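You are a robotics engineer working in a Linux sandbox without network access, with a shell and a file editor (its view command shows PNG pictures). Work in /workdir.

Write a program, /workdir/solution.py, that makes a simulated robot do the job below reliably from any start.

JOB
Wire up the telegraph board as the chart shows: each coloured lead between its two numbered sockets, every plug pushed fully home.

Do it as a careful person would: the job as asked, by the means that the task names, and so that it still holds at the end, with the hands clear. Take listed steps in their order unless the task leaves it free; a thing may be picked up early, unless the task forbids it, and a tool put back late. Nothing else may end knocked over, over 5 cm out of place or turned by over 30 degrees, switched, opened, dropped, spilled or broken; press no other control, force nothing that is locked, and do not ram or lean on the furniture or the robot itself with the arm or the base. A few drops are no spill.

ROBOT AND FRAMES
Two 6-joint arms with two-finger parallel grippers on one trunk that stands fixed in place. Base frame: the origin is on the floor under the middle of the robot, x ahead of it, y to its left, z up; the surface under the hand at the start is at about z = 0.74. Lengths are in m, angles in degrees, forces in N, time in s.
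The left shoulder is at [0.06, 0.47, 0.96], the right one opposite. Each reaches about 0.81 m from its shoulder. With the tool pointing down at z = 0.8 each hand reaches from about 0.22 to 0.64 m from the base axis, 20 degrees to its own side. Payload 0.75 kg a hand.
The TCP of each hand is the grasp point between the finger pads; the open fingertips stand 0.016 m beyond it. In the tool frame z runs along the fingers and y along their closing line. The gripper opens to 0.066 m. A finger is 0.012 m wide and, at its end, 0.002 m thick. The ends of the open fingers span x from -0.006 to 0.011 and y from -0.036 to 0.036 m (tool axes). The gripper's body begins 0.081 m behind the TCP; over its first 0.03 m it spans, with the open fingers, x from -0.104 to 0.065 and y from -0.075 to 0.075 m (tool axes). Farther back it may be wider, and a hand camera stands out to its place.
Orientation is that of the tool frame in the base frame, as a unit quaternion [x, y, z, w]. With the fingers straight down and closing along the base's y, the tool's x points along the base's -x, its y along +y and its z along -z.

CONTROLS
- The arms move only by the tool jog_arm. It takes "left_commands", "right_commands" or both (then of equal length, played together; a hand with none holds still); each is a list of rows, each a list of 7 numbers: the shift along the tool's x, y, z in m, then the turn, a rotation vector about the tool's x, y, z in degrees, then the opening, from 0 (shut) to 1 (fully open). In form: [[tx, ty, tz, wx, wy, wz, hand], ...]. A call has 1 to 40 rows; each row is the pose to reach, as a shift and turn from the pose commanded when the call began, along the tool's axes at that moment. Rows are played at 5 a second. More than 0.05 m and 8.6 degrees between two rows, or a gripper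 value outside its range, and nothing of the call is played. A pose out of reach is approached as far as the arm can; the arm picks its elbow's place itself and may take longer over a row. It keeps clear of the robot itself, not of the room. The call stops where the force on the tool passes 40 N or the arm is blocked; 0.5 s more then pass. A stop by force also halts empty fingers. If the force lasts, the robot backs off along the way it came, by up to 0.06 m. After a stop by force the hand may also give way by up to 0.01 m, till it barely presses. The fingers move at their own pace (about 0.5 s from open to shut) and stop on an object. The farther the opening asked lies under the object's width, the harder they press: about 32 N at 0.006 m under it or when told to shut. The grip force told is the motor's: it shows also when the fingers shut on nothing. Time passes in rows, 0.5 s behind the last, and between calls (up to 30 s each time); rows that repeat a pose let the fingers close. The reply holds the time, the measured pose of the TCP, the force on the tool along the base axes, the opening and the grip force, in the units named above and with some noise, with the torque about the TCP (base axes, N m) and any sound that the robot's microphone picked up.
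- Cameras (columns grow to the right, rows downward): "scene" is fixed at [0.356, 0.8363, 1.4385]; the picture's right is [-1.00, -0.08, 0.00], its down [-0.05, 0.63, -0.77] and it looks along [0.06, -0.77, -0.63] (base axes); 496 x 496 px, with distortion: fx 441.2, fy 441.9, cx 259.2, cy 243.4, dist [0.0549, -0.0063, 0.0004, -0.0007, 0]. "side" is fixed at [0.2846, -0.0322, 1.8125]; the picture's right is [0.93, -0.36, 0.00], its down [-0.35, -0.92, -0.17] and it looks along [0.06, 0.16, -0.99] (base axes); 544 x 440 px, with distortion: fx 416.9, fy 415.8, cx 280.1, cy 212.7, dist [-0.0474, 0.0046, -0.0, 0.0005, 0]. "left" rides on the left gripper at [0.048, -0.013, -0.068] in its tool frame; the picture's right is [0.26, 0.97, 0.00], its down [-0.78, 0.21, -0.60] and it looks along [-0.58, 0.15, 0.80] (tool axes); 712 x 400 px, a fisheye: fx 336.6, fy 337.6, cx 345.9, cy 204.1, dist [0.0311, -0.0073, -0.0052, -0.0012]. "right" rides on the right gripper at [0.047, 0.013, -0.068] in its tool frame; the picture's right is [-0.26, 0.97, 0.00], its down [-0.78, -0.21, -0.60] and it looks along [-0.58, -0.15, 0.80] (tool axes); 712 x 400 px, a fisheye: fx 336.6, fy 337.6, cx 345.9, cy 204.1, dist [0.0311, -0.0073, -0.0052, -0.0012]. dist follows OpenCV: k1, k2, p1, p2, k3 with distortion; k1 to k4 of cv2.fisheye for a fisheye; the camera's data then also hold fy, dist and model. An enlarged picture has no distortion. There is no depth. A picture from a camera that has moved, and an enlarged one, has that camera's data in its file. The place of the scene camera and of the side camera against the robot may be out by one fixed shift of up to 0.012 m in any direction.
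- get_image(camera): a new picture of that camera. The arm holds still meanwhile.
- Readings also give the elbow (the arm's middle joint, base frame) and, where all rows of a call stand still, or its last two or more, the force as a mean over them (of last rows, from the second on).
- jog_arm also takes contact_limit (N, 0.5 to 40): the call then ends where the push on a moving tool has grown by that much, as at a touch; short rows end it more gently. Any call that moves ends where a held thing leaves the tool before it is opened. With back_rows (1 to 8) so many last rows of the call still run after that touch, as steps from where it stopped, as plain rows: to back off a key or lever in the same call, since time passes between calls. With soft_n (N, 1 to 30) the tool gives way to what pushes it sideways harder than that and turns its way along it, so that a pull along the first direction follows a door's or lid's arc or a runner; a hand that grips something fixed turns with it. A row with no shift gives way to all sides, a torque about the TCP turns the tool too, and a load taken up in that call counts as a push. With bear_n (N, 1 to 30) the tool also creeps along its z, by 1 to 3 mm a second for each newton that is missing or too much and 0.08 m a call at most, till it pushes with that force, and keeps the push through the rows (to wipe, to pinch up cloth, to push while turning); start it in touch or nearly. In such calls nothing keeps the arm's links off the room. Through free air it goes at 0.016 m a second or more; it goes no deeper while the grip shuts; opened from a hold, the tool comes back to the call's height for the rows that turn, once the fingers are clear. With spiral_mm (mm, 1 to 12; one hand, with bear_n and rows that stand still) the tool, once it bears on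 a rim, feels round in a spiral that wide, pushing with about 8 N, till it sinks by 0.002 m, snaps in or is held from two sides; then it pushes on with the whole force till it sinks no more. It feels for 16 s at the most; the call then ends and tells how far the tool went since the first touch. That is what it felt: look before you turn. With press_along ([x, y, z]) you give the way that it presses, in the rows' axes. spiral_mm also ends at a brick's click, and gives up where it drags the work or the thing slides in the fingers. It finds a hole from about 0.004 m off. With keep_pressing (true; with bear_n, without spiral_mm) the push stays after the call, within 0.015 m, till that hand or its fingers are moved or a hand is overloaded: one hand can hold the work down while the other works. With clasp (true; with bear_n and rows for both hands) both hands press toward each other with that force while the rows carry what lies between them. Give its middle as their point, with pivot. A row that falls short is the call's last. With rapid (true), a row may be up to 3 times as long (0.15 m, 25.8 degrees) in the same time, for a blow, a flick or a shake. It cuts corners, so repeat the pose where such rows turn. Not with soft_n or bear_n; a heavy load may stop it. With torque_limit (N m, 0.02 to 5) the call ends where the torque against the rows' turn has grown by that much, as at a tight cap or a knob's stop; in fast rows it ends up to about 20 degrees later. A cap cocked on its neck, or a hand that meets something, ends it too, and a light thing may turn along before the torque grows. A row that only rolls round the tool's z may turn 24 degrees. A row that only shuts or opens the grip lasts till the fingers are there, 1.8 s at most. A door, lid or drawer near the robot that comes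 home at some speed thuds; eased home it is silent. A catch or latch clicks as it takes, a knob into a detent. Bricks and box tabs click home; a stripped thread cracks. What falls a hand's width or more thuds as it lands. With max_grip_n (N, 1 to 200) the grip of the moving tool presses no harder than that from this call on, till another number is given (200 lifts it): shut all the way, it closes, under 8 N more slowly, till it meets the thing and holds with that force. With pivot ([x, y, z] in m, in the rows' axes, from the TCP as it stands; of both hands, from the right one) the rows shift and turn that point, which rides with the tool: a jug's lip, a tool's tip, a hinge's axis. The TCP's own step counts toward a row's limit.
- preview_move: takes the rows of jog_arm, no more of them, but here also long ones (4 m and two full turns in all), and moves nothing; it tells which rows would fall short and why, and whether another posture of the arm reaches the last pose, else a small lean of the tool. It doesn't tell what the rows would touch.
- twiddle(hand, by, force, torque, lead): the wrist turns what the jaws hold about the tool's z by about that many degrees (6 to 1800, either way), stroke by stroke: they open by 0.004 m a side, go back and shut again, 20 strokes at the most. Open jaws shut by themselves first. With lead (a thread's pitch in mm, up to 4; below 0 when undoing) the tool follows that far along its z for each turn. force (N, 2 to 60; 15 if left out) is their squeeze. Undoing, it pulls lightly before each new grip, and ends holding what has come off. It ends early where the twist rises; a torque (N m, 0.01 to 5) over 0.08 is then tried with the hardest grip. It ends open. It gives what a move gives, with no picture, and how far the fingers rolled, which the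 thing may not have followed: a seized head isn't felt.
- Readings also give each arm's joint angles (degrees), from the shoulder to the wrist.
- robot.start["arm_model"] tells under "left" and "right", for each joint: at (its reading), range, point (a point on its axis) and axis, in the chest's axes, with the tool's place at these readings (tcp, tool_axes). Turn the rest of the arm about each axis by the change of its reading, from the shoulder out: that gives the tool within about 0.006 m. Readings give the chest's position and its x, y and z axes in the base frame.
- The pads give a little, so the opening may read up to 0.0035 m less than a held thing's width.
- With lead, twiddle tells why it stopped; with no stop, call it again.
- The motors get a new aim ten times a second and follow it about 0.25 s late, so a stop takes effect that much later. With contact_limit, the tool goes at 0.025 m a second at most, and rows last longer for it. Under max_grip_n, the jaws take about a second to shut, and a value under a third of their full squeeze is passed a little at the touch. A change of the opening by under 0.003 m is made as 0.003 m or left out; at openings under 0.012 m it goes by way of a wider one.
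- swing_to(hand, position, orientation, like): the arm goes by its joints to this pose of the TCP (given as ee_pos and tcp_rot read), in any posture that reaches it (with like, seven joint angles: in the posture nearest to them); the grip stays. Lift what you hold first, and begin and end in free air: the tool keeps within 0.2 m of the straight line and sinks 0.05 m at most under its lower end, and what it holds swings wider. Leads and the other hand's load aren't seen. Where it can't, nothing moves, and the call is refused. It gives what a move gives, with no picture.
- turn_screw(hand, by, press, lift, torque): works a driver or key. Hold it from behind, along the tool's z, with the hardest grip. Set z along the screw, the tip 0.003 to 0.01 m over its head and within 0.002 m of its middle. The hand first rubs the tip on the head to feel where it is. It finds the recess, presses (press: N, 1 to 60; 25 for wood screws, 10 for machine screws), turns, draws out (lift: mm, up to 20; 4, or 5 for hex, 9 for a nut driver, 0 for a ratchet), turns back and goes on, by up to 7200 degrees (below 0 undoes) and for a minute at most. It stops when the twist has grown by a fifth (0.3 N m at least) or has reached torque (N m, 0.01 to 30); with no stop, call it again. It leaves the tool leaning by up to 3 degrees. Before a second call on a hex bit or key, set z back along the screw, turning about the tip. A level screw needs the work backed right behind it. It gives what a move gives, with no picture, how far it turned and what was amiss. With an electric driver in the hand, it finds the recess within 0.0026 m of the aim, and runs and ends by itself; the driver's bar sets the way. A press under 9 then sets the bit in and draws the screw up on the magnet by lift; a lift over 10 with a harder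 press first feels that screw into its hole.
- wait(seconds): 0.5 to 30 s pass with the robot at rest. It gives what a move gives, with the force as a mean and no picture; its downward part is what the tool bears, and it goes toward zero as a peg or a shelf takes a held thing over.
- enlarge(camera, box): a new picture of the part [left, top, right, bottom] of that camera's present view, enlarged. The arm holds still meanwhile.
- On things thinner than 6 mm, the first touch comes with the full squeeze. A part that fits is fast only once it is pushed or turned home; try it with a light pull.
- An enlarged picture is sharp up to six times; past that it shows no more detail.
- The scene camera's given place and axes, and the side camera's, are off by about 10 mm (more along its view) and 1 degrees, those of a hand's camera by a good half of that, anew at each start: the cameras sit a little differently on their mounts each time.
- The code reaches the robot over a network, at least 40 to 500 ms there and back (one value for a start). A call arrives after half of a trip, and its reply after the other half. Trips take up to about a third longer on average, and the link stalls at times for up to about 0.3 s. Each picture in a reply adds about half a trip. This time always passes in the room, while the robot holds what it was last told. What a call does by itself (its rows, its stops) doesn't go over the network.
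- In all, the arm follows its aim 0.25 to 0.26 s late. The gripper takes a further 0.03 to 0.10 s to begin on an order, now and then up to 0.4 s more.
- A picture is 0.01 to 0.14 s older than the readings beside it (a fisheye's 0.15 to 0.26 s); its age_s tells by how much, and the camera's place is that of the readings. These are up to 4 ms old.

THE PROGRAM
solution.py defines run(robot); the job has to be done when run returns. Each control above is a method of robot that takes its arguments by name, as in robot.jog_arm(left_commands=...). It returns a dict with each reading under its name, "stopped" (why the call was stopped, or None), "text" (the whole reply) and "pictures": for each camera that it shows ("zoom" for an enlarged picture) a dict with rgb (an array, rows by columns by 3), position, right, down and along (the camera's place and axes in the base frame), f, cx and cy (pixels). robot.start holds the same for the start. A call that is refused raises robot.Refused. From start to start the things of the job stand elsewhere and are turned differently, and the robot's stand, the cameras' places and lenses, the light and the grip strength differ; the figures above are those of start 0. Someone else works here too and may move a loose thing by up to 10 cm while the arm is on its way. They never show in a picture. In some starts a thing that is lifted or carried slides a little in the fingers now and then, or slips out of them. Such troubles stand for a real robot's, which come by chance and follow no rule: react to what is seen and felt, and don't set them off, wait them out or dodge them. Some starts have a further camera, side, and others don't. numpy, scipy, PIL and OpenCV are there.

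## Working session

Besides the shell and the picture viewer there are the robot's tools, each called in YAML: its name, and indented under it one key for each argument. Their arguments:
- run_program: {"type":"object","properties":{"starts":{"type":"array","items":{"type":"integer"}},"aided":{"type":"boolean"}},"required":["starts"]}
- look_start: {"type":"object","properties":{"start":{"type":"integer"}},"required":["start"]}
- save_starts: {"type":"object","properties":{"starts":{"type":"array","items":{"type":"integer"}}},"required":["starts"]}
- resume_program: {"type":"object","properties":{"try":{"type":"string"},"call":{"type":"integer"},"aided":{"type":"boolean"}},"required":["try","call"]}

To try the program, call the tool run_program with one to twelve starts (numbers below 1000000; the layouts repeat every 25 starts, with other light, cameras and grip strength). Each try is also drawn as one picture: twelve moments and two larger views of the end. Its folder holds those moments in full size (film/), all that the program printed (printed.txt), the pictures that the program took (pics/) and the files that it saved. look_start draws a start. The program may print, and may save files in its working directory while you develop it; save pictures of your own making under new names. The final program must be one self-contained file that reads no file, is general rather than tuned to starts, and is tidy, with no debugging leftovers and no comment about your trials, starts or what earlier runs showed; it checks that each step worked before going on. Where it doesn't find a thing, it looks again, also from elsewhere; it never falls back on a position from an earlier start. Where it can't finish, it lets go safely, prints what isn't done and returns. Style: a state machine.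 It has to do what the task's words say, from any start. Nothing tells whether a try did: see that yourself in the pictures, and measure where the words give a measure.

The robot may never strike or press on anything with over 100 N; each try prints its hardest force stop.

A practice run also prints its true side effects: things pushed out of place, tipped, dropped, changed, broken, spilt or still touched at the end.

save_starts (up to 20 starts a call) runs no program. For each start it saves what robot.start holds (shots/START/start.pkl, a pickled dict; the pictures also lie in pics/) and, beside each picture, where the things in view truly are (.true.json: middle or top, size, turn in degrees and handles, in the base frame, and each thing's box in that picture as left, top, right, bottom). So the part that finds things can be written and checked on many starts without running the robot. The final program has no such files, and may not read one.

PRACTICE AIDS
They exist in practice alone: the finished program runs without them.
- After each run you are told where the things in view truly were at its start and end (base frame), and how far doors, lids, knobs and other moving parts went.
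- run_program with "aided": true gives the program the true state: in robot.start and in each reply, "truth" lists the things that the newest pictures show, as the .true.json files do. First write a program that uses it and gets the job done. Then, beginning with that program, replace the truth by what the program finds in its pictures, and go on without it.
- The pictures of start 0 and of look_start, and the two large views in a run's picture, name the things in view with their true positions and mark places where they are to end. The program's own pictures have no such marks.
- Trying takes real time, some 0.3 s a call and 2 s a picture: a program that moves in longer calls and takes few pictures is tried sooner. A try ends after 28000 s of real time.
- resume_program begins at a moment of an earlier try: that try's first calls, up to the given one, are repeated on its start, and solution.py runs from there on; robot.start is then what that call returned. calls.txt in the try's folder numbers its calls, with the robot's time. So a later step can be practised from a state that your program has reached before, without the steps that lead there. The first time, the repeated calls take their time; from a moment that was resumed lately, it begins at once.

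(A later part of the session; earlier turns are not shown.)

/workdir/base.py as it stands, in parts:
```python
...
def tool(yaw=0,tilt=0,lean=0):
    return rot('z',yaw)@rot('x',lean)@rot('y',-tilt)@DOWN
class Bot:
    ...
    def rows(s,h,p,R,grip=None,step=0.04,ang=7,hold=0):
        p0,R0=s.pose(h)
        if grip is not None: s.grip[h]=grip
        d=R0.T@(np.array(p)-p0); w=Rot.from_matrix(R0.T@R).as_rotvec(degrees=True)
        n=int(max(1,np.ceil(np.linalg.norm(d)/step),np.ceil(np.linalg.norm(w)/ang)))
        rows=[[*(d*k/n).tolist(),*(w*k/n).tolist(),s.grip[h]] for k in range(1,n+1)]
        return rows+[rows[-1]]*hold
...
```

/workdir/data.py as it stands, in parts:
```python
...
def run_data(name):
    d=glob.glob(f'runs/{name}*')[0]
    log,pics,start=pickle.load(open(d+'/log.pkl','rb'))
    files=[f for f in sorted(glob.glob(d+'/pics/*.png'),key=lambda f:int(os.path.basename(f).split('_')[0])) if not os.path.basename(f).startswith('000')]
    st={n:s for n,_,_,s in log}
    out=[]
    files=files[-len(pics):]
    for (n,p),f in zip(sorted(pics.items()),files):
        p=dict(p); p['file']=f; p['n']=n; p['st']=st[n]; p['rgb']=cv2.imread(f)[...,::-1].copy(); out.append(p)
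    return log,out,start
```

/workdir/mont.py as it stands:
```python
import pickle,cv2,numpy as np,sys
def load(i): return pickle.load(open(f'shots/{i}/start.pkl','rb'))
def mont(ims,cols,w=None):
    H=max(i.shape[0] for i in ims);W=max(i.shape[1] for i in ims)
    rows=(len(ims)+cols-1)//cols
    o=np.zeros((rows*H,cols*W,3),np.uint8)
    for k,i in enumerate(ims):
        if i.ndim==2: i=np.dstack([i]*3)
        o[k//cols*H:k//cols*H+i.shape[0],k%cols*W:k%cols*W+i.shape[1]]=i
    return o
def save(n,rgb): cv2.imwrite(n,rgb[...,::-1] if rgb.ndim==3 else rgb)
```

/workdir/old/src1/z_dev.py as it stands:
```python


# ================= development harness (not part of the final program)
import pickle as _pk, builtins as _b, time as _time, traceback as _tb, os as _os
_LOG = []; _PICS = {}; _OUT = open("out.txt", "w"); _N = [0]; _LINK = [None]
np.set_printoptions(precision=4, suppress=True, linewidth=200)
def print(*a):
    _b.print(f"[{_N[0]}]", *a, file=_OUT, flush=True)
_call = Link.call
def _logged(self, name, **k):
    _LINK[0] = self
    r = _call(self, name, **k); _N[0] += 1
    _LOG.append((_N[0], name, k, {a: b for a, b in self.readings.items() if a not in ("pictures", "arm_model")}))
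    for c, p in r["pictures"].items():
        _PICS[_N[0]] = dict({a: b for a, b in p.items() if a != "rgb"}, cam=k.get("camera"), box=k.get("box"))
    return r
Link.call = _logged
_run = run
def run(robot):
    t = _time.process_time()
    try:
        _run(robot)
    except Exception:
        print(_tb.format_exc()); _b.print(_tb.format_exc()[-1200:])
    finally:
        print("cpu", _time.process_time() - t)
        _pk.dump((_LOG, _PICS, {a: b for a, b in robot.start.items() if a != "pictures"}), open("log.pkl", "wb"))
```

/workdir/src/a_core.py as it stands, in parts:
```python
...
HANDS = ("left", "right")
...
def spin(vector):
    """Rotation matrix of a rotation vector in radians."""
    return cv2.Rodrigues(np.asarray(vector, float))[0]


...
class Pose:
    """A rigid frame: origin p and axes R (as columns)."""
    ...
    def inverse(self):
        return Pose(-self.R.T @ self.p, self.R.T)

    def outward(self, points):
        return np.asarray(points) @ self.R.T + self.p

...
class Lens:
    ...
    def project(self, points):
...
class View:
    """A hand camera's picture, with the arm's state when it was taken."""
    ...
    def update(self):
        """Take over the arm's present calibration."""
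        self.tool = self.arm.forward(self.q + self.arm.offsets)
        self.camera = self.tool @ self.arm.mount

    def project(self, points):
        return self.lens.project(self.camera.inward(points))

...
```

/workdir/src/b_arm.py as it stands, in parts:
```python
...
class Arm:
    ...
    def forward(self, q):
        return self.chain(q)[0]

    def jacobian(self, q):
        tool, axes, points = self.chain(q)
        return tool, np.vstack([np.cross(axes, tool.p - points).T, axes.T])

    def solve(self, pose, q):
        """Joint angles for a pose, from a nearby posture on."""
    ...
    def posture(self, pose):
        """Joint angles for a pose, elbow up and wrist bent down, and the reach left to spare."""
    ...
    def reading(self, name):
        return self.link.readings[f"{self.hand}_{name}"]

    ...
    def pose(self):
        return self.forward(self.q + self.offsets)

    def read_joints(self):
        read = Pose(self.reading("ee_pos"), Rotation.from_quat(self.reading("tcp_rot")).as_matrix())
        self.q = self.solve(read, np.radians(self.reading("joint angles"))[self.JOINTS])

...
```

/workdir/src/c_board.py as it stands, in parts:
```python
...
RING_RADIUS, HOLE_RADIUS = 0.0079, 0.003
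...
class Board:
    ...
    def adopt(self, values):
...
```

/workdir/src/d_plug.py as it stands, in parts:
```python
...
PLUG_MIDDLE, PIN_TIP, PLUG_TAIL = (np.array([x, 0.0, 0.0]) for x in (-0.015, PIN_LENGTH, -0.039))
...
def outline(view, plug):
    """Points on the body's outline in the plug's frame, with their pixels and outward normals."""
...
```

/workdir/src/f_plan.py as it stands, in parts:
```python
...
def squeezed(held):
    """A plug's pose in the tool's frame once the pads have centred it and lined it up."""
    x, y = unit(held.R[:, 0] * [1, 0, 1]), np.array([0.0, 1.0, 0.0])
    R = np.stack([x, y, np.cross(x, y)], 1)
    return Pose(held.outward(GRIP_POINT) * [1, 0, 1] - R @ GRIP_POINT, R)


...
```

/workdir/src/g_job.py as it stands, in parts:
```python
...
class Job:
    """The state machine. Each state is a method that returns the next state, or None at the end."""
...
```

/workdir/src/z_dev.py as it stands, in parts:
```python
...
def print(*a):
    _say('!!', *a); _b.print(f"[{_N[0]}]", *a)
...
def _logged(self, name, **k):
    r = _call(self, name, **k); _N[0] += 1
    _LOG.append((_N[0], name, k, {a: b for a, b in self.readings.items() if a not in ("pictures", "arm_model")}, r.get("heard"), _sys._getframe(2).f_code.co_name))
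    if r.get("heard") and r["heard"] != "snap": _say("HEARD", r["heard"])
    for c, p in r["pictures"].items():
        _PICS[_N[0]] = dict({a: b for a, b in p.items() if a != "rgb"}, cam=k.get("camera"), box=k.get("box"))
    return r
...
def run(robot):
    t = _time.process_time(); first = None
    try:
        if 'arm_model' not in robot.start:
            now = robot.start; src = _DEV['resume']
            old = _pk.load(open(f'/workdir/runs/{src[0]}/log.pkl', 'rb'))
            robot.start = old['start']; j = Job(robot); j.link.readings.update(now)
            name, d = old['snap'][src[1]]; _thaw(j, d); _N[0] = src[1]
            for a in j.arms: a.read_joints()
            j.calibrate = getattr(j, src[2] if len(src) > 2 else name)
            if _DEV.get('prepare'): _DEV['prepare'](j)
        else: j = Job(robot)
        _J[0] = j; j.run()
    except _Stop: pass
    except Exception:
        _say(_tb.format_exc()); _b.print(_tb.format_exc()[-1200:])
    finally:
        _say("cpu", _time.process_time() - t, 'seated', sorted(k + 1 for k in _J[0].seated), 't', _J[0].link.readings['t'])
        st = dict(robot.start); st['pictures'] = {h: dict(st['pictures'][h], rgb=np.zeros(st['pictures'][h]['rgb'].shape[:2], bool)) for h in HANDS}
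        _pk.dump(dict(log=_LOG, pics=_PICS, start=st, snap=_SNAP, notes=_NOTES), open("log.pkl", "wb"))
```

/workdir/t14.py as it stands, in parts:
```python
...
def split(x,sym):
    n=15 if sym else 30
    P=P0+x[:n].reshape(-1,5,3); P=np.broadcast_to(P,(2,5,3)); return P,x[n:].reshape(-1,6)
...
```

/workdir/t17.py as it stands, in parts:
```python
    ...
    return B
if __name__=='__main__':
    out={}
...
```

run_program:
  starts: [0]

```text
start 0: the program ran to its end; ended at 266 s after 193 calls; force stops 3, the hardest at 40 N; side effects: none; picture: runs/018_start0/film.png
truly, at the start (base frame, m): red lead middle [0.334, 0.211, 0.743]; red plug middle [0.415, 0.289, 0.746], turned -61.0 degrees; red plug middle [0.443, 0.241, 0.747], turned -62.0 degrees; blue lead middle [0.285, -0.162, 0.742]; blue plug middle [0.397, -0.15, 0.746], turned -98.0 degrees; blue plug middle [0.39, -0.205, 0.746], turned -98.0 degrees; green lead middle [0.367, 0.169, 0.744]; green plug middle [0.479, 0.151, 0.746], turned -114.0 degrees; green plug middle [0.456, 0.1, 0.746], turned -113.0 degrees; yellow lead middle [0.24, 0.386, 0.734]; yellow plug middle [0.352, 0.402, 0.747], turned -97.0 degrees; yellow plug middle [0.345, 0.347, 0.747], turned -96.0 degrees; white lead middle [0.352, -0.05, 0.743]; white plug middle [0.463, -0.032, 0.746], turned -95.0 degrees; white plug middle [0.458, -0.088, 0.746], turned -95.0 degrees
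truly, at the end (base frame, m): red lead middle [0.334, 0.211, 0.743]; red plug middle [0.415, 0.289, 0.746], turned -61.0 degrees; red plug middle [0.443, 0.241, 0.747], turned -62.0 degrees; blue lead middle [0.285, -0.162, 0.742]; blue plug middle [0.397, -0.15, 0.746], turned -98.0 degrees; blue plug middle [0.39, -0.205, 0.746], turned -98.0 degrees; green lead middle [0.367, 0.17, 0.743]; green plug middle [0.479, 0.151, 0.746], turned -113.0 degrees; green plug middle [0.456, 0.1, 0.746], turned -113.0 degrees; yellow lead middle [0.24, 0.386, 0.734]; yellow plug middle [0.352, 0.402, 0.747], turned -97.0 degrees; yellow plug middle [0.345, 0.347, 0.747], turned -96.0 degrees; white lead middle [0.328, 0.138, 0.744]; white plug middle [0.411, 0.252, 0.747], turned -61.0 degrees; white plug middle [0.442, 0.022, 0.746], turned -137.0 degrees
[42] study_chart: jog_arm was refused: row 1 steps farther than a row can; nothing moved
[78] insert: the left arm did not get there: stopped in row 1 (left hand): the force on the tool passed its limit at 40 N (the readings are from after the stop); the commanded pose is now the measured one
[119] insert: the left arm did not get there: stopped in row 1 (left hand): the force on the tool passed its limit at 40 N (the readings are from after the stop); the commanded pose is now the measured one
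[179] insert: the left arm did not get there: stopped in row 1 (left hand): the force on the tool passed its limit at 40 N (the readings are from after the stop); the commanded pose is now the measured one
```

```bash
cd /workdir; cat runs/018_start0/out.txt | cut -c1-250; cat > dbg.py <<'E'
import sys,time,glob,pickle,os
exec(''.join(open(f).read() for f in sorted(glob.glob('/workdir/src/[a-w]_*.py'))))
from mont import *
np.set_printoptions(precision=1,suppress=True,linewidth=190)
class Fake: pass
def flip(a): return np.ascontiguousarray(a[::-1,::-1]).astype(np.uint8)
class Run:
    def __init__(s,name):
        s.dir=sorted(glob.glob(f'/workdir/runs/{name}*'))[0]; s.d=pickle.load(open(s.dir+'/log.pkl','rb'))
        r=Fake(); r.start=s.d['start']; s.job=Job(r); s.log={l[0]:l for l in s.d['log']}
        files=[f for f in sorted(glob.glob(s.dir+'/pics/*.png'),key=lambda f:int(os.path.basename(f).split('_')[0])) if not os.path.basename(f).startswith('000')]
        s.files=dict(zip(sorted(s.d['pics']),files[-len(s.d['pics']):])); s.notes=s.d['notes']
    def at(s,n):
        k=max(k for k in s.d['snap'] if k<n); name,d=s.d['snap'][k]; j=s.job
        j.board.adopt(d['values']); j.link.readings.update(s.log[n][3]); j.wiring=d['wiring']; j.colour=d['colour']; j.seated=d['seated']
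        j.table.clutter=cv2.resize(d['clutter'], j.table.SIZE[::-1]).astype(np.float32)/255
        for a,(g,l,o) in zip(j.arms,d['arms']): a.grey=g; a.read_joints()
        j.arm=d['arm'] and j.arms[HANDS.index(d['arm'])]
        return d
    def view(s,n):
        s.at(n); p=dict(s.d['pics'][n]); p['rgb']=cv2.imread(s.files[n])[...,::-1].copy()
        return View(s.job.arms[HANDS.index(p['cam'])],p)
    def draw(s,n,scale=1.0):
        v=s.view(n); im=v.rgb.astype(np.uint8).copy()
        for note in s.notes.get(n,[]):
            if note[0]=='push': continue
            kind,colour,g,r,ag=note
            for P,c in ((g,(255,0,255)),(r,(0,255,255))):
                if not P or (kind=='lying' and P is g): continue
                P=Pose(*P)
                if kind=='ring':
                    a=np.linspace(0,6.283,40); px=v.project(P.outward(RING_RADIUS*np.stack([0*a,np.cos(a),np.sin(a)],1))); px=np.vstack([px,v.project(P.p)])
                else: px=np.vstack([outline(v,P)[1][::2],v.project(P.outward(PIN_TIP))])
                for q in px: cv2.circle(im,tuple(int(round(x)) for x in q),2 if v.lens.k is None else 0,c,-1)
        im=flip(im)
        if scale!=1: im=cv2.resize(im,None,fx=scale,fy=scale,interpolation=cv2.INTER_AREA)
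        cv2.putText(im,f'{n} {s.log[n][5]}',(5,20),0,0.6,(255,0,255),2); return im
if __name__=='__main__':
    R=Run(sys.argv[1]); ns=[]
    for a in sys.argv[4:]:
        if a.isdigit(): ns.append(int(a))
        elif '-' in a: lo,hi=map(int,a.split('-')); ns+=[n for n in R.files if lo<=n<=hi]
        else: ns+=[n for n in R.files if R.log[n][5]==a]
    save('/workdir/v/s.png',mont([R.draw(n,float(sys.argv[3])) for n in ns],int(sys.argv[2])))
E
sed -i 's/_sys._getframe(2).f_code.co_name/_sys._getframe(2).f_code.co_name/' src/z_dev.py; python3 dbg.py 018 3 0.65 43-100
```

```text
[42] face [540.3  99.7 778.3] -0.05 [(array([ 53.1, -12.8, -68.9]), array([-0.1, -0.2, -0.1,  0.4,  0.2,  2.1])), (array([ 52.7,  17. , -73.6]), array([ 0.1,  0. , -0.4, -0.3,  0.5, -1.3]))]
[42] !! study_chart: jog_arm was refused: row 1 steps farther than a row can; nothing moved
[42] recover
[43] face [540.3  99.7 778.3] -0.05 [(array([ 53.1, -12.8, -68.9]), array([-0.1, -0.2, -0.1,  0.4,  0.2,  2.1])), (array([ 52.7,  17. , -73.6]), array([ 0.1,  0. , -0.4, -0.3,  0.5, -1.3]))]
[52] pick_up white left (35, -5, 0) [457. -32. 748.] h-5 -> 3 cost 4.4
[58]   lower [(25.6, 12.9), (5.0, 8.3), (5.0, 3.6), (3.6, -0.5)]
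[59]   grasp w 0.012 32.0 off [ 4.8  1.4 13.2] plug dz 1.0 open 28.1
[63]   measure [ 5.6 12.7] p35.0 -> [ 5.1 12.6] p35.6 ag 0.90 ring None tip [-15.3  -3.5  10.7]
[65]   measure [ 5.1 12.6] p35.6 -> [ 5.1 12.6] p35.7 ag 0.94 ring [ 0.  -0.3  0.4] tip [-17.4  -1.5   1.7]
[78] !! insert: the left arm did not get there: stopped in row 1 (left hand): the force on the tool passed its limit at 40 N (the readings are from after the stop); the commanded pose is now the measured one
[78] recover
[81] lay_down white left (35, -5, 0) [475. 262. 812.] h0 -> [425. 140. 748.] h-0 cost 1.4
[89]   lower [(5.0, 13.7), (5.0, 8.9), (5.0, 3.9), (3.9, 1.6), (1.6, 1.1), (1.1, 0.6)]
[93] pick_up white left (22, 0, 0) [427. 137. 748.] h2 -> 3 cost 0.9
[99]   lower [(28.2, 14.1), (5.0, 10.1), (5.0, 4.5), (4.5, -0.2)]
[100]   grasp w 0.012 32.4 off [ 4.   0.4 11. ] plug dz 1.1 open 27.8
[104]   measure [ 5.1 10.9] p22.0 -> [ 4.9 10.5] p22.4 ag 0.79 ring [ 0.  -0.2  0.5] tip [-19.1  -0.9   4.4]
[119] !! insert: the left arm did not get there: stopped in row 1 (left hand): the force on the tool passed its limit at 40 N (the readings are from after the stop); the commanded pose is now the measured one
[119] recover
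[122] lay_down white left (22, 0, 0) [474. 263. 808.] h0 -> [465. 200. 748.] h-0 cost 0.3
[130]   lower [(5.0, 12.8), (5.0, 7.7), (5.0, 2.5), (2.5, 1.8), (1.8, 1.5), (1.5, 1.3)]
[134] pick_up white left (22, 0, 0) [468. 199. 748.] h2 -> 3 cost 0.1
[141]   lower [(26.8, 14.7), (5.0, 9.0), (5.0, 3.7), (3.7, 1.0), (1.0, 0.1)]
[142]   grasp w 0.0118 32.3 off [ 4.8 -0.1 11.4] plug dz 0.1 open 27.8
[146]   measure [ 6.6 10.6] p22.0 -> [7.1 8.7] p23.0 ag 0.73 ring [ 0.  -0.   0.2] tip [-19.4  -2.7   5.8]
[148]   measure [7.1 8.7] p23.0 -> [7.3 8.2] p24.3 ag 0.77 ring [ 0.  -0.2  0.3] tip [-19.1  -1.5   0.9]
[159]   push 3 aim [0. 0.] JAM n 10 entry [-0.4  0.2 -0.3] lag 2.3 mid [ 0.3 -0.2 -3.3] nosnap [ 0.3 -0.2 -3.3] lag 10.6 F [-25.2  10.1  12.4] 30
[161]   measure [7.3 8.2] p24.3 -> [7.1 8. ] p20.9 ag 0.87 ring [ 0.   0.1 -0.3] tip [-19.    0.7   2.4]
[163]   measure [7.1 8. ] p20.9 -> [7.  8.3] p19.9 ag 0.84 ring [ 0.  -0.1  0.2] tip [-20.2   1.   -0.4]
[179] !! insert: the left arm did not get there: stopped in row 1 (left hand): the force on the tool passed its limit at 40 N (the readings are from after the stop); the commanded pose is now the measured one
[179] recover
[181] HEARD pop
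[182] lay_down white left (22, 0, 0) [474. 260. 811.] h0 -> [407. 252. 748.] h30 cost 0.6
[190]   lower [(5.0, 14.8), (5.0, 9.4), (5.0, 5.3), (5.0, 0.7), (0.7, 0.7), (0.7, 0.6)]
[192] cpu 37.200759819999995 seated [] t 266.3
```

View /workdir/v/s.png

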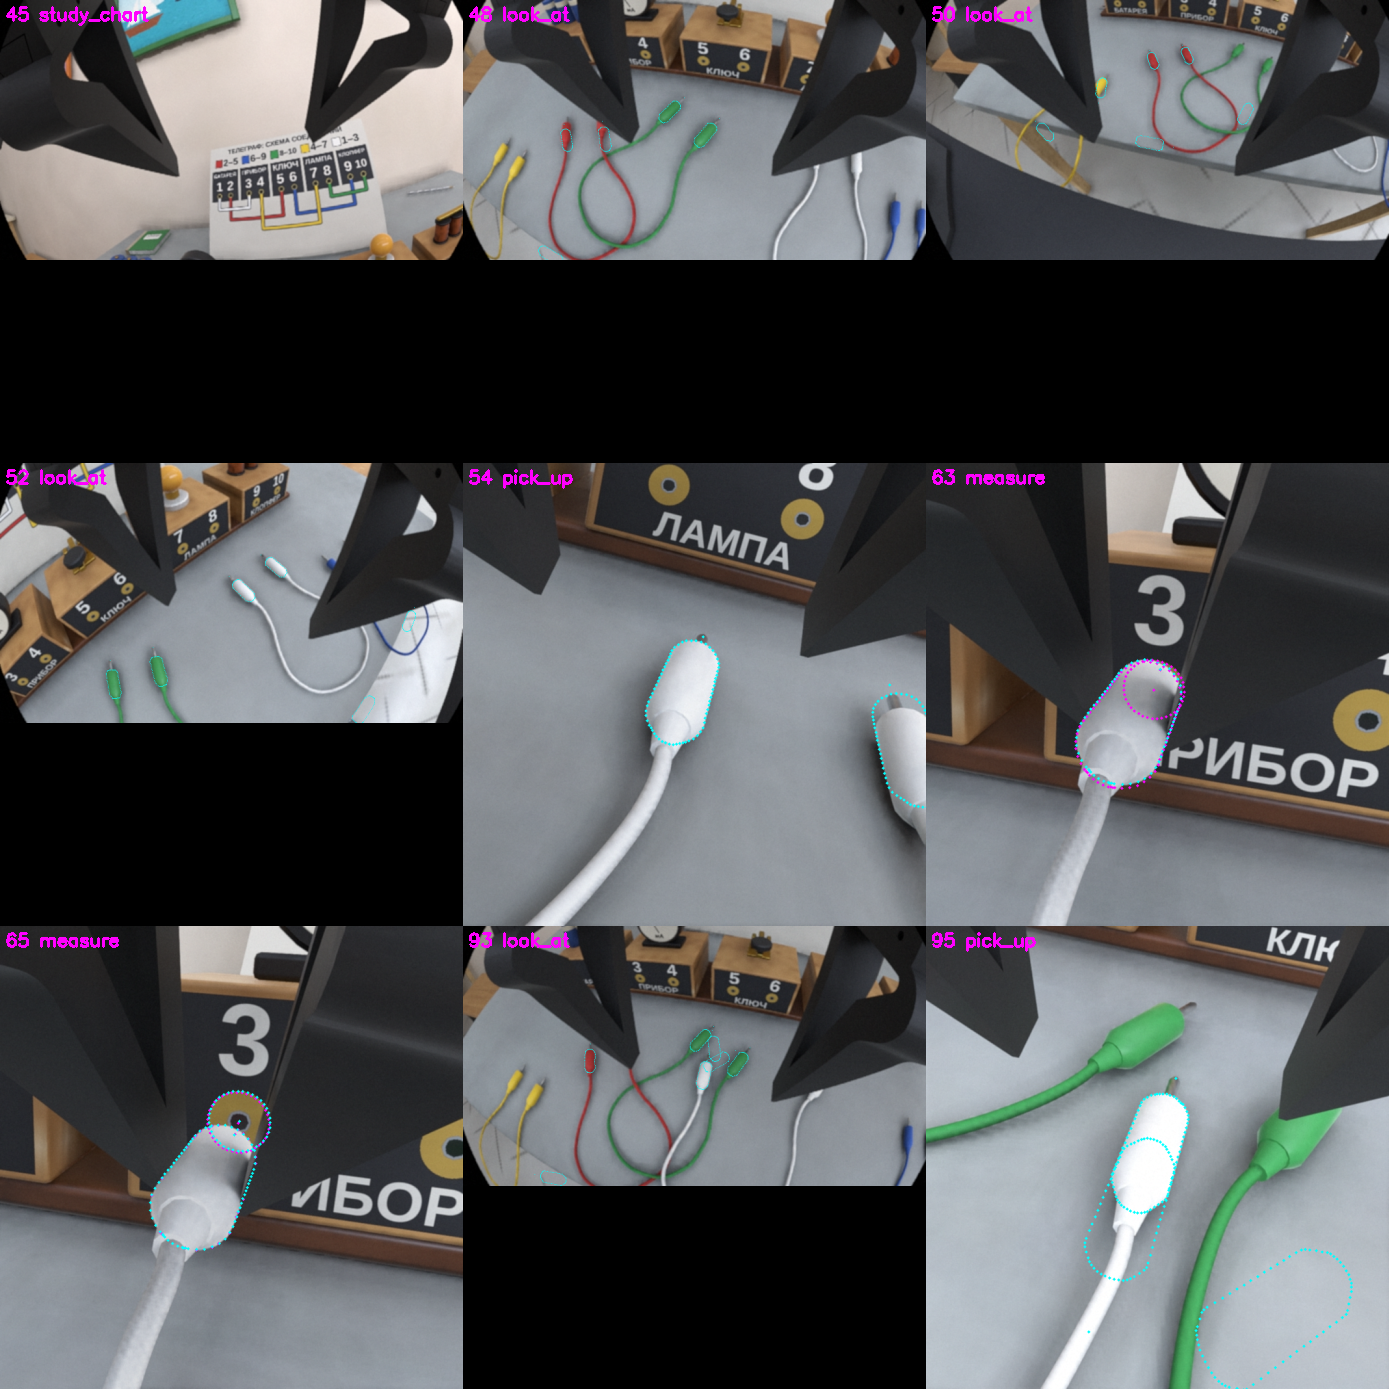

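```bash
cd /workdir && cat > tr.py <<'E'
from dbg import *
R=Run(sys.argv[1])
for a in sys.argv[2:]:
    lo,hi=map(int,a.split('-'))
    m=max(n for n in R.notes if n<=lo and R.notes[n][-1][0]=='ring'); R.at(m); v=R.view(m); arm=v.arm
    held=squeezed(v.tool.inverse()@Pose(*R.notes[m][0][3])); ring=R.notes[m][-1]; sock=Pose(*(ring[3] or ring[2]))
    for n in range(lo,hi+1):
        R.at(n); l=R.log[n]; rows=l[2].get(arm.hand+'_commands')
        P=sock.inverse()@arm.pose@held
        print(n,l[5],1000*P.outward(PIN_TIP),'ax',np.degrees(P.R[1:,0]),'cmd',rows and 1000*(sock.R.T@arm.pose.R@np.array(rows[-1][:3])),'F',arm.reading('ft_force'),round(float(np.linalg.norm(arm.reading('ft_force')))),'T',arm.reading('ft_torque'),arm.width,l[4] or '')
    print(np.degrees(arm.q))
E
python3 tr.py 018 65-79 104-120 163-181
```

```text
65 measure [-17.4  -1.5   1.7] ax [0.  0.2] cmd None F [-4.7, 3.1, 2.3] 6 T [0.18, -0.07, 0.04] 0.0118 
66 shift [-14.8  -0.9   0.7] ax [-0.1  0.2] cmd [ 3.   0.9 -1. ] F [-4.3, 2.7, 3.5] 6 T [0.14, -0.04, 0.04] 0.0118 
67 shift [-11.1  -0.5   0.6] ax [-0.2  0.3] cmd [ 3.   0.5 -0.4] F [-5.5, 3.5, 2.0] 7 T [0.2, -0.03, 0.05] 0.0118 
68 shift [-8.4 -0.4  0.8] ax [-0.   0.3] cmd [ 3.   0.3 -0.3] F [-5.6, 2.3, 2.8] 7 T [0.15, -0.04, 0.07] 0.0118 
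69 shift [-5.8  0.1  0.1] ax [-0.1  0.3] cmd [ 3.   0.2 -0.5] F [-5.3, 2.6, 3.2] 7 T [0.18, 0.0, 0.06] 0.0118 
70 shift [-2.1  0.2  0. ] ax [-0.1  0.3] cmd [ 3.  -0.1 -0. ] F [-6.0, 3.1, 1.9] 7 T [0.15, -0.05, 0.06] 0.0118 
71 shift [ 0.7  0.2 -0.1] ax [-0.1  0.3] cmd [ 3.  -0.1  0. ] F [-6.6, 3.4, 3.5] 8 T [0.14, -0.06, 0.06] 0.0118 
72 shift [ 2.3 -0.2 -0.5] ax [0.1 0.2] cmd [ 3.  -0.1  0.1] F [-9.8, 6.4, 5.0] 13 T [-0.04, -0.05, -0.1] 0.0118 
73 shift [ 3.7 -0.4 -0.8] ax [ 0.1 -0.1] cmd [3.  0.1 0.3] F [-13.1, 6.5, 7.9] 17 T [-0.07, -0.06, -0.02] 0.0118 
74 shift [ 6.7 -0.5 -1. ] ax [ 0.1 -0.2] cmd [3.  0.3 0.5] F [-11.9, 4.9, 4.9] 14 T [-0.02, -0.04, -0.03] 0.0118 
75 shift [ 7.3 -0.3 -1.6] ax [ 0.4 -0.3] cmd [3. 0. 0.] F [-18.7, 9.3, 10.9] 24 T [-0.03, -0.02, -0.05] 0.0118 
76 shift [ 7.7 -0.4 -2.1] ax [ 0.3 -0.5] cmd [ 3.  -0.1  0.3] F [-26.0, 10.4, 14.1] 31 T [0.03, 0.05, -0.02] 0.0118 
77 shift [ 8.1 -0.7 -2.5] ax [ 0.4 -0.8] cmd [ 3.  -0.1  0.6] F [-31.6, 11.9, 17.3] 38 T [0.03, 0.17, 0.02] 0.0118 
78 shift [ 7.8 -0.4 -2.5] ax [ 0.8 -1. ] cmd [3.  0.1 0.9] F [-4.4, 0.2, 7.0] 8 T [-0.13, 0.31, 0.04] 0.0118 
79 relax [ 7.8 -0.4 -2.5] ax [ 0.8 -1. ] cmd [0. 0. 0.] F [-3.4, -0.1, 5.6] 7 T [-0.04, 0.18, 0.07] 0.0118 
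[ 33.7  33.6 105.3 -60.3  26.4  81.9]
104 measure [-19.1  -0.9   4.4] ax [-0.1  0.2] cmd None F [-6.1, 2.8, 2.1] 7 T [-0.07, -0.13, -0.09] 0.012 
105 shift [-16.6  -1.2   3.3] ax [-0.1  0.1] cmd [ 3.   0.3 -1.8] F [-5.5, 1.7, 1.2] 6 T [-0.08, -0.1, -0.1] 0.012 
106 shift [-13.6   0.1   0.5] ax [-0.1 -0. ] cmd [ 3.   0.6 -1.7] F [-6.3, 3.3, 1.9] 7 T [0.05, -0.06, -0.01] 0.012 
107 shift [-10.5  -1.4   0.2] ax [-0.3  0.2] cmd [ 3.  -0.1 -0.3] F [-6.9, 4.8, 1.4] 9 T [-0.06, -0.11, -0.09] 0.012 
108 shift [-7.2 -0.7  0.5] ax [-0.3  0.1] cmd [ 3.   0.8 -0.1] F [-6.4, 3.4, 2.0] 8 T [-0.05, -0.14, -0.12] 0.012 
109 shift [-4.9 -0.1 -0.1] ax [-0.2  0.1] cmd [ 3.   0.4 -0.3] F [-7.0, 3.4, 1.8] 8 T [-0.06, -0.14, -0.08] 0.012 
110 shift [-1.3  0.3  0.3] ax [-0.2  0.1] cmd [3.  0.1 0. ] F [-6.5, 3.7, 1.7] 8 T [-0.09, -0.17, -0.06] 0.012 
111 shift [ 1.  -0.5  0.4] ax [-0.3  0.1] cmd [ 3.  -0.2 -0.2] F [-6.2, 3.7, 2.3] 8 T [-0.05, -0.11, -0.07] 0.012 
112 shift [ 2.7 -0.4 -0.3] ax [-0.2 -0.2] cmd [ 3.   0.3 -0.2] F [-10.1, 4.1, 4.1] 12 T [-0.07, -0.16, -0.05] 0.012 
113 shift [ 3.7 -0.5 -0.8] ax [-0.1 -0.5] cmd [3.  0.2 0.1] F [-12.1, 5.5, 4.8] 14 T [0.0, -0.17, -0.05] 0.012 
114 shift [ 7.1 -0.5 -0.7] ax [-0.1 -0.4] cmd [3.  0.3 0.5] F [-12.5, 5.1, 5.6] 15 T [-0.08, -0.16, -0.06] 0.012 
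115 shift [ 8.6 -0.4 -0.8] ax [-0.  -0.7] cmd [ 3.  0. -0.] F [-16.9, 5.9, 8.2] 20 T [0.01, -0.17, -0.01] 0.012 
116 shift [ 9.  -0.5 -1.4] ax [ 0. -1.] cmd [ 3. -0. -0.] F [-21.4, 9.2, 11.4] 26 T [0.01, -0.12, 0.03] 0.012 
117 shift [ 9.4 -0.6 -2.1] ax [ 0.1 -1.3] cmd [3.  0.  0.3] F [-25.5, 8.7, 13.0] 30 T [0.04, -0.11, 0.05] 0.0118 
118 shift [ 9.7 -0.6 -2.6] ax [ 0.2 -1.8] cmd [3.  0.  0.7] F [-30.7, 11.6, 15.6] 36 T [0.09, -0.05, 0.05] 0.0118 
119 shift [ 9.4 -0.4 -2.7] ax [ 0.3 -2.5] cmd [3.  0.1 1. ] F [-3.6, 1.8, 6.3] 7 T [-0.12, 0.07, 0.03] 0.0118 
120 relax [ 9.4 -0.3 -2.7] ax [ 0.4 -2.3] cmd [0. 0. 0.] F [-1.4, 0.5, 4.2] 4 T [0.05, 0.21, 0.06] 0.0118 
[ 28.5  35.2  95.7 -19.3  33.4  40.8]
163 measure [-20.2   1.   -0.4] ax [0.3 1. ] cmd None F [-7.1, 4.4, 1.9] 9 T [-0.04, -0.13, -0.11] 0.0118 
164 shift [-17.4   0.7  -0.4] ax [0.3 1. ] cmd [ 3.  -0.6  0.2] F [-6.4, 3.2, 1.2] 7 T [-0.07, -0.18, -0.12] 0.0118 
165 shift [-14.1  -0.7   0.5] ax [0.3 1. ] cmd [ 3.  -0.4  0.2] F [-5.5, 3.6, 2.0] 7 T [-0.05, -0.14, -0.04] 0.0118 
166 shift [-11.   -0.1  -0.4] ax [0.4 1. ] cmd [ 3.   0.4 -0.3] F [-6.1, 4.1, 2.6] 8 T [-0.08, -0.13, -0.07] 0.0118 
167 shift [-8.5 -0.8  0.3] ax [0.3 1. ] cmd [3.  0.1 0.3] F [-6.9, 3.4, 1.4] 8 T [-0.06, -0.15, -0.09] 0.0118 
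168 shift [-4.7 -0.3  0.5] ax [0.3 1. ] cmd [ 3.   0.5 -0.2] F [-6.9, 3.6, 1.8] 8 T [-0.04, -0.09, -0.03] 0.0118 
169 shift [-2.  -0.  -0.6] ax [0.3 1. ] cmd [ 3.   0.2 -0.3] F [-6.7, 3.3, 2.1] 8 T [-0.03, -0.14, -0.04] 0.0118 
170 shift [ 0.8 -0.1 -0.2] ax [0.3 0.8] cmd [3.  0.  0.4] F [-6.2, 3.0, 2.4] 7 T [-0.06, -0.16, -0.1] 0.0118 
171 shift [ 2.3 -0.7 -0.3] ax [0.3 0.6] cmd [3.  0.  0.1] F [-9.5, 5.0, 3.5] 11 T [-0.06, -0.16, -0.05] 0.0118 
172 shift [ 3.8 -0.4 -0.3] ax [0.3 0.4] cmd [3.  0.4 0.2] F [-12.4, 5.1, 5.9] 15 T [0.0, -0.12, -0.03] 0.0118 
173 shift [ 6.9 -0.3 -0.2] ax [0.3 0.4] cmd [3.  0.3 0.2] F [-12.4, 5.4, 4.2] 14 T [-0.06, -0.12, -0.04] 0.0118 
174 shift [ 7.9 -0.4 -0.2] ax [0.5 0.2] cmd [ 3.  0. -0.] F [-15.5, 6.0, 7.6] 18 T [-0.02, -0.15, -0.02] 0.0118 
175 shift [ 8.5 -0.3 -0.1] ax [ 0.6 -0.2] cmd [ 3.   0.  -0.1] F [-20.0, 8.9, 9.6] 24 T [0.0, -0.17, -0.01] 0.0118 
176 shift [ 9.6 -0.2 -0.5] ax [ 0.8 -0.5] cmd [ 3.   0.  -0.1] F [-26.5, 10.6, 15.3] 32 T [0.05, -0.15, 0.04] 0.0118 
177 shift [11.6 -0.1 -1.1] ax [ 0.5 -0.9] cmd [ 3.  -0.1  0.1] F [-29.2, 11.7, 16.0] 35 T [0.08, -0.12, -0.02] 0.0118 
178 shift [12.4 -0.1 -1.6] ax [ 0.5 -1. ] cmd [ 3.  -0.1  0.4] F [-31.3, 13.7, 17.5] 38 T [0.08, -0.05, 0.0] 0.0118 
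179 shift [12.5  0.  -1.3] ax [ 0.5 -1.3] cmd [ 3.  -0.2  0.7] F [-2.0, 1.1, 4.6] 5 T [-0.11, 0.04, -0.02] 0.0118 snap
180 relax [12.5  0.1 -1.3] ax [ 0.5 -1.3] cmd [0. 0. 0.] F [-1.2, 0.8, 5.1] 5 T [-0.01, 0.09, 0.03] 0.0118 
181 move [-9.   0.1 -6.7] ax [ 0.6 -1.7] cmd [-21.1  -1.1   3.4] F [7.7, -4.2, -4.6] 10 T [-0.04, 0.03, 0.04] 0.0118 pop
[ 29.2  34.6  97.9 -18.4  33.6  41. ]
```

```bash
cd /workdir && cat > t23.py <<'E'
from dbg import *
np.set_printoptions(precision=2,suppress=True,linewidth=190)
R=Run('018'); X=[];Y=[]
for lo,hi in ((65,77),(104,118),(148,158),(163,178)):
    R.at(lo); arm=R.job.arms[0]; cmd=arm.forward(arm.q); x=[];y=[]
    for n in range(lo+1,hi+1):
        R.at(n); row=np.array(R.log[n][2]['left_commands'][-1])
        cmd=cmd@Pose(row[:3],spin(np.radians(row[3:6])))
        lead=arm.solve(cmd,arm.q)-arm.q; J=arm.jacobian(arm.q)[1]
        tau=-J.T@np.r_[arm.reading('ft_force'),arm.reading('ft_torque')]
        x.append(np.degrees(lead)); y.append(tau)
        if lo in(65,163): print(n,x[-1],tau)
    x=np.array(x);y=np.array(y); X.append(x-x.mean(0)); Y.append(y-y.mean(0))
X=np.vstack(X);Y=np.vstack(Y)
for i in range(6):
    k=(X[:,i]@Y[:,i])/(X[:,i]@X[:,i]); print(i,'Nm/rad',np.degrees(k).round(1),'inv',np.degrees((Y[:,i]@Y[:,i])/(X[:,i]@Y[:,i])).round(1),'res',(Y[:,i]-k*X[:,i]).std().round(3))
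E
python3 t23.py
```

```text
66 [-0.05  0.04 -0.08  0.08  0.02 -0.02] [ 0.3   0.76 -1.11 -0.1  -0.71  0.05]
67 [ 0.05  0.06 -0.11  0.42  0.22 -0.19] [ 0.42 -0.24 -2.13 -0.24 -0.87  0.07]
68 [-0.02  0.13 -0.09  0.19  0.08 -0.22] [-0.1   0.29 -1.62 -0.23 -0.63  0.03]
69 [-0.04  0.14 -0.2   0.37  0.03 -0.29] [ 0.09  0.45 -1.52 -0.18 -0.73  0.06]
70 [ 0.05  0.08 -0.09  0.3   0.06 -0.13] [ 0.18 -0.26 -2.15 -0.29 -0.79  0.04]
71 [ 0.06  0.1  -0.16  0.4   0.1  -0.23] [ 0.2   0.43 -1.95 -0.25 -0.88  0.03]
72 [-0.04  0.17 -0.37  0.36  0.13 -0.58] [ 0.71  0.52 -3.12 -0.38 -1.26  0.05]
73 [-0.13  0.25 -0.5  -0.15  0.1  -0.2 ] [ 0.15  1.5  -3.37 -0.52 -1.38 -0.03]
74 [-0.13  0.14 -0.4  -0.39  0.1   0.01] [-0.32  0.31 -3.5  -0.55 -1.08  0.01]
75 [-0.32  0.26 -0.74 -0.34 -0.1  -0.45] [ 0.23  1.89 -4.98 -0.72 -2.08  0.02]
76 [-0.49  0.41 -1.15 -0.34 -0.17 -0.53] [-0.78  2.23 -6.78 -1.09 -2.51  0.04]
77 [-0.73  0.46 -1.4  -0.52 -0.45 -0.57] [-1.25  2.78 -8.1  -1.4  -3.01  0.01]
164 [ 0.04  0.02 -0.1   0.03  0.09 -0.  ] [-0.05 -0.47 -2.32 -0.08 -1.02  0.09]
165 [-0.09 -0.03  0.15  0.13 -0.22 -0.15] [ 0.39 -0.01 -1.89 -0.03 -0.99  0.02]
166 [-0.01 -0.08  0.09  0.03 -0.02 -0.15] [ 0.47  0.15 -2.01 -0.02 -1.09  0.04]
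167 [-0.1   0.    0.03  0.03 -0.06 -0.11] [-0.02 -0.48 -2.47 -0.11 -1.15  0.06]
168 [-0.03 -0.04  0.2  -0.08 -0.16  0.07] [ 0.15 -0.36 -2.44 -0.13 -1.23  0.01]
169 [-0.08 -0.12  0.15  0.18 -0.13 -0.2 ] [ 0.05 -0.12 -2.18 -0.1  -1.12  0.03]
170 [ 0.   -0.1   0.17 -0.22 -0.16  0.2 ] [-0.03  0.18 -1.83 -0.05 -0.95  0.07]
171 [-0.15 -0.06  0.11 -0.26 -0.43  0.11] [ 0.24  0.06 -3.   -0.12 -1.64  0.02]
172 [-0.25  0.03 -0.02 -0.31 -0.65  0.07] [-0.29  0.76 -3.37 -0.23 -2.01  0.03]
173 [-0.25 -0.01  0.03 -0.3  -0.66  0.07] [-0.14 -0.08 -3.86 -0.28 -2.1   0.02]
174 [-0.37  0.16 -0.21 -0.32 -0.9  -0.14] [-0.49  1.14 -4.02 -0.33 -2.46  0.01]
175 [-0.48  0.36 -0.45 -0.45 -1.23 -0.23] [-0.08  1.25 -5.47 -0.33 -3.4   0.01]
176 [-0.6   0.42 -0.52 -0.46 -1.69 -0.41] [-0.59  2.98 -6.36 -0.5  -4.36 -0.02]
177 [-0.61  0.36 -0.47 -0.57 -2.04  0.04] [-0.68  2.81 -7.27 -0.52 -4.93  0.04]
178 [-0.73  0.48 -0.93 -0.32 -1.91 -0.31] [-0.15  3.02 -7.95 -0.49 -5.49  0.02]
0 Nm/rad 83.1 inv 142.9 res 0.288
1 Nm/rad 332.4 inv 396.9 res 0.417
2 Nm/rad 288.3 inv 311.8 res 0.523
3 Nm/rad 48.3 inv 73.4 res 0.147
4 Nm/rad 131.4 inv 144.6 res 0.364
5 Nm/rad 3.6 inv 22.1 res 0.027
```

```bash
cd /workdir && cat > t24.py <<'E'
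from dbg import *
np.set_printoptions(precision=2,suppress=True,linewidth=190,floatmode='fixed',sign=' ')
R=Run(sys.argv[1]); arm=R.job.arms[0]; 
cmd=None; rows_out=[]; prev=None
for n in sorted(R.log):
    l=R.log[n]; rows=l[2].get('left_commands')
    if not rows: continue
    R.at(n)
    if cmd is None or l[3]['stopped']: cmd=arm.forward(arm.q); prev=None; continue
    path=[arm.solve(cmd,arm.q)]+[None]*0
    path=[arm.posture(cmd)[0]]+[arm.posture(cmd@Pose(r[:3],spin(np.radians(r[3:6]))))[0] for r in rows]
    cmd=cmd@Pose(rows[-1][:3],spin(np.radians(rows[-1][3:6])))
    lead=np.degrees(arm.solve(cmd,arm.q)-arm.q); J=arm.jacobian(arm.q)[1]
    tau=-J.T@np.r_[arm.reading('ft_force'),arm.reading('ft_torque')]
    d=np.degrees(np.diff(path,axis=0)); last=np.zeros(6)
    for i in range(6):
        for v in d[::-1,i]:
            if abs(v)<0.02: continue
            if last[i]*v<0: break
            last[i]+=v
    if l[5]=='move' and prev is not None and n<66: print(n,'last',last[:5].round(1),'tau',tau[:5],'lead',lead[:5])
    if l[5]=='move' and prev is not None: rows_out.append((last,tau,lead-prev[2],tau-prev[1]))
    prev=(last,tau,lead)
A=np.array(rows_out)
for i in range(6):
    m=np.abs(A[:,0,i])>2
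    s=np.sign(A[m,0,i]); t=A[m,1,i]
    k=np.polyfit(A[:,3,i],A[:,2,i],1)
    print(i,'tau+',t[s>0].mean().round(2),t[s>0].std().round(2),'tau-',t[s<0].mean().round(2),t[s<0].std().round(2),'K',round(57.3/k[0]),'res deg',(A[:,2,i]-np.polyval(k,A[:,3,i])).std().round(2),'raw',A[:,2,i].std().round(2))
E
python3 t24.py 018
```

```text
6 last [ -0.90  26.40 -31.30   1.10  18.70] tau [ 0.53 -0.48 -2.59 -0.43 -1.78] lead [-0.01 -0.24 -0.56  0.43  0.55]
8 last [-27.60   1.50  -1.40  60.40   8.80] tau [-0.63 -0.22 -1.70  0.15 -0.93] lead [ 0.03 -0.43 -0.54 -0.13  0.64]
10 last [ 25.00   0.80  22.70 -66.80  13.60] tau [-0.32  0.40  1.52  0.27  0.79] lead [ 0.39 -0.80  0.02  0.90  0.71]
12 last [-35.00   4.70  -5.20  62.40   3.70] tau [-0.20 -0.08 -1.89  0.19 -0.85] lead [-0.11 -0.26 -0.52 -0.12  0.63]
14 last [ 17.40  11.80 -21.60 -45.70  34.00] tau [ 0.82 -0.29 -2.29 -0.15 -1.33] lead [ 0.07 -0.21 -0.48  0.32  0.52]
16 last [ 3.00  1.70 -8.80 34.60  5.70] tau [-0.17 -0.30 -2.35  0.08 -1.40] lead [ 0.07  0.20 -1.26  0.22  0.87]
18 last [ 13.20  14.70 -10.70 -30.20  11.80] tau [ 0.69  0.64 -0.90 -0.02 -1.05] lead [-0.01 -0.01 -1.06  0.62  0.60]
20 last [-13.50   6.20  -1.00   3.10 -21.50] tau [ 0.58 -0.05 -2.12 -0.00 -1.45] lead [-0.12 -0.54 -0.12  0.68 -0.16]
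22 last [-37.60 -50.10  -0.90  23.40  38.00] tau [-0.01 -0.40  0.49  0.08  0.74] lead [ 0.60 -1.33 -0.70 -0.31  1.57]
47 last [ 46.10  52.30 -50.30   3.00   9.00] tau [ 0.06 -1.07 -3.13  0.14 -2.01] lead [-0.19  0.31 -1.71  0.75  1.21]
49 last [  8.70 -38.80  56.40   1.60 -19.60] tau [ 0.20  0.07  2.15  0.20  1.25] lead [ 0.15 -1.38 -0.39  0.89  0.87]
51 last [ -5.90  51.90 -81.70  -5.40  32.30] tau [-0.23 -1.44 -3.16 -0.17 -2.53] lead [-0.15  0.51 -2.29  0.41  1.56]
53 last [ -1.60  10.90  -5.70 -38.20 -48.20] tau [ 1.08 -0.11 -2.29 -0.29 -1.84] lead [ 0.02  0.15 -1.57  0.70  0.63]
60 last [ 0.00 -7.00 -1.50  3.30  5.60] tau [-0.51 -2.73 -0.89 -0.31  0.47] lead [-0.09 -2.31 -0.85  0.81  0.46]
61 last [-21.70 -31.90  60.70 -25.40 -23.30] tau [-0.23 -0.98  1.56  0.14  0.72] lead [ 0.22 -1.50 -0.15  1.09  0.49]
62 last [-2.30  8.70 -5.70  3.10 -1.50] tau [ 0.14 -0.10 -1.92 -0.26 -0.68] lead [-0.19 -0.27 -0.42  1.36  0.04]
64 last [-1.80  2.90 -4.30  3.10 -0.40] tau [ 0.38  0.09 -1.66 -0.16 -0.79] lead [-0.24 -0.35 -0.32  1.16 -0.15]
0 tau+ 0.03 0.43 tau- -0.16 0.36 K -1808 res deg 0.28 raw 0.28
1 tau+ -0.08 0.51 tau- -1.27 0.75 K 131 res deg 0.84 raw 1.08
2 tau+ 1.59 0.37 tau- -2.07 0.64 K 284 res deg 0.49 raw 0.68
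3 tau+ 0.01 0.17 tau- -0.08 0.17 K 746 res deg 0.6 raw 0.6
4 tau+ -0.26 1.22 tau- -0.42 1.12 K 479 res deg 0.57 raw 0.6
5 tau+ -0.04 0.05 tau- 0.05 0.03 K 68 res deg 0.64 raw 0.65
```

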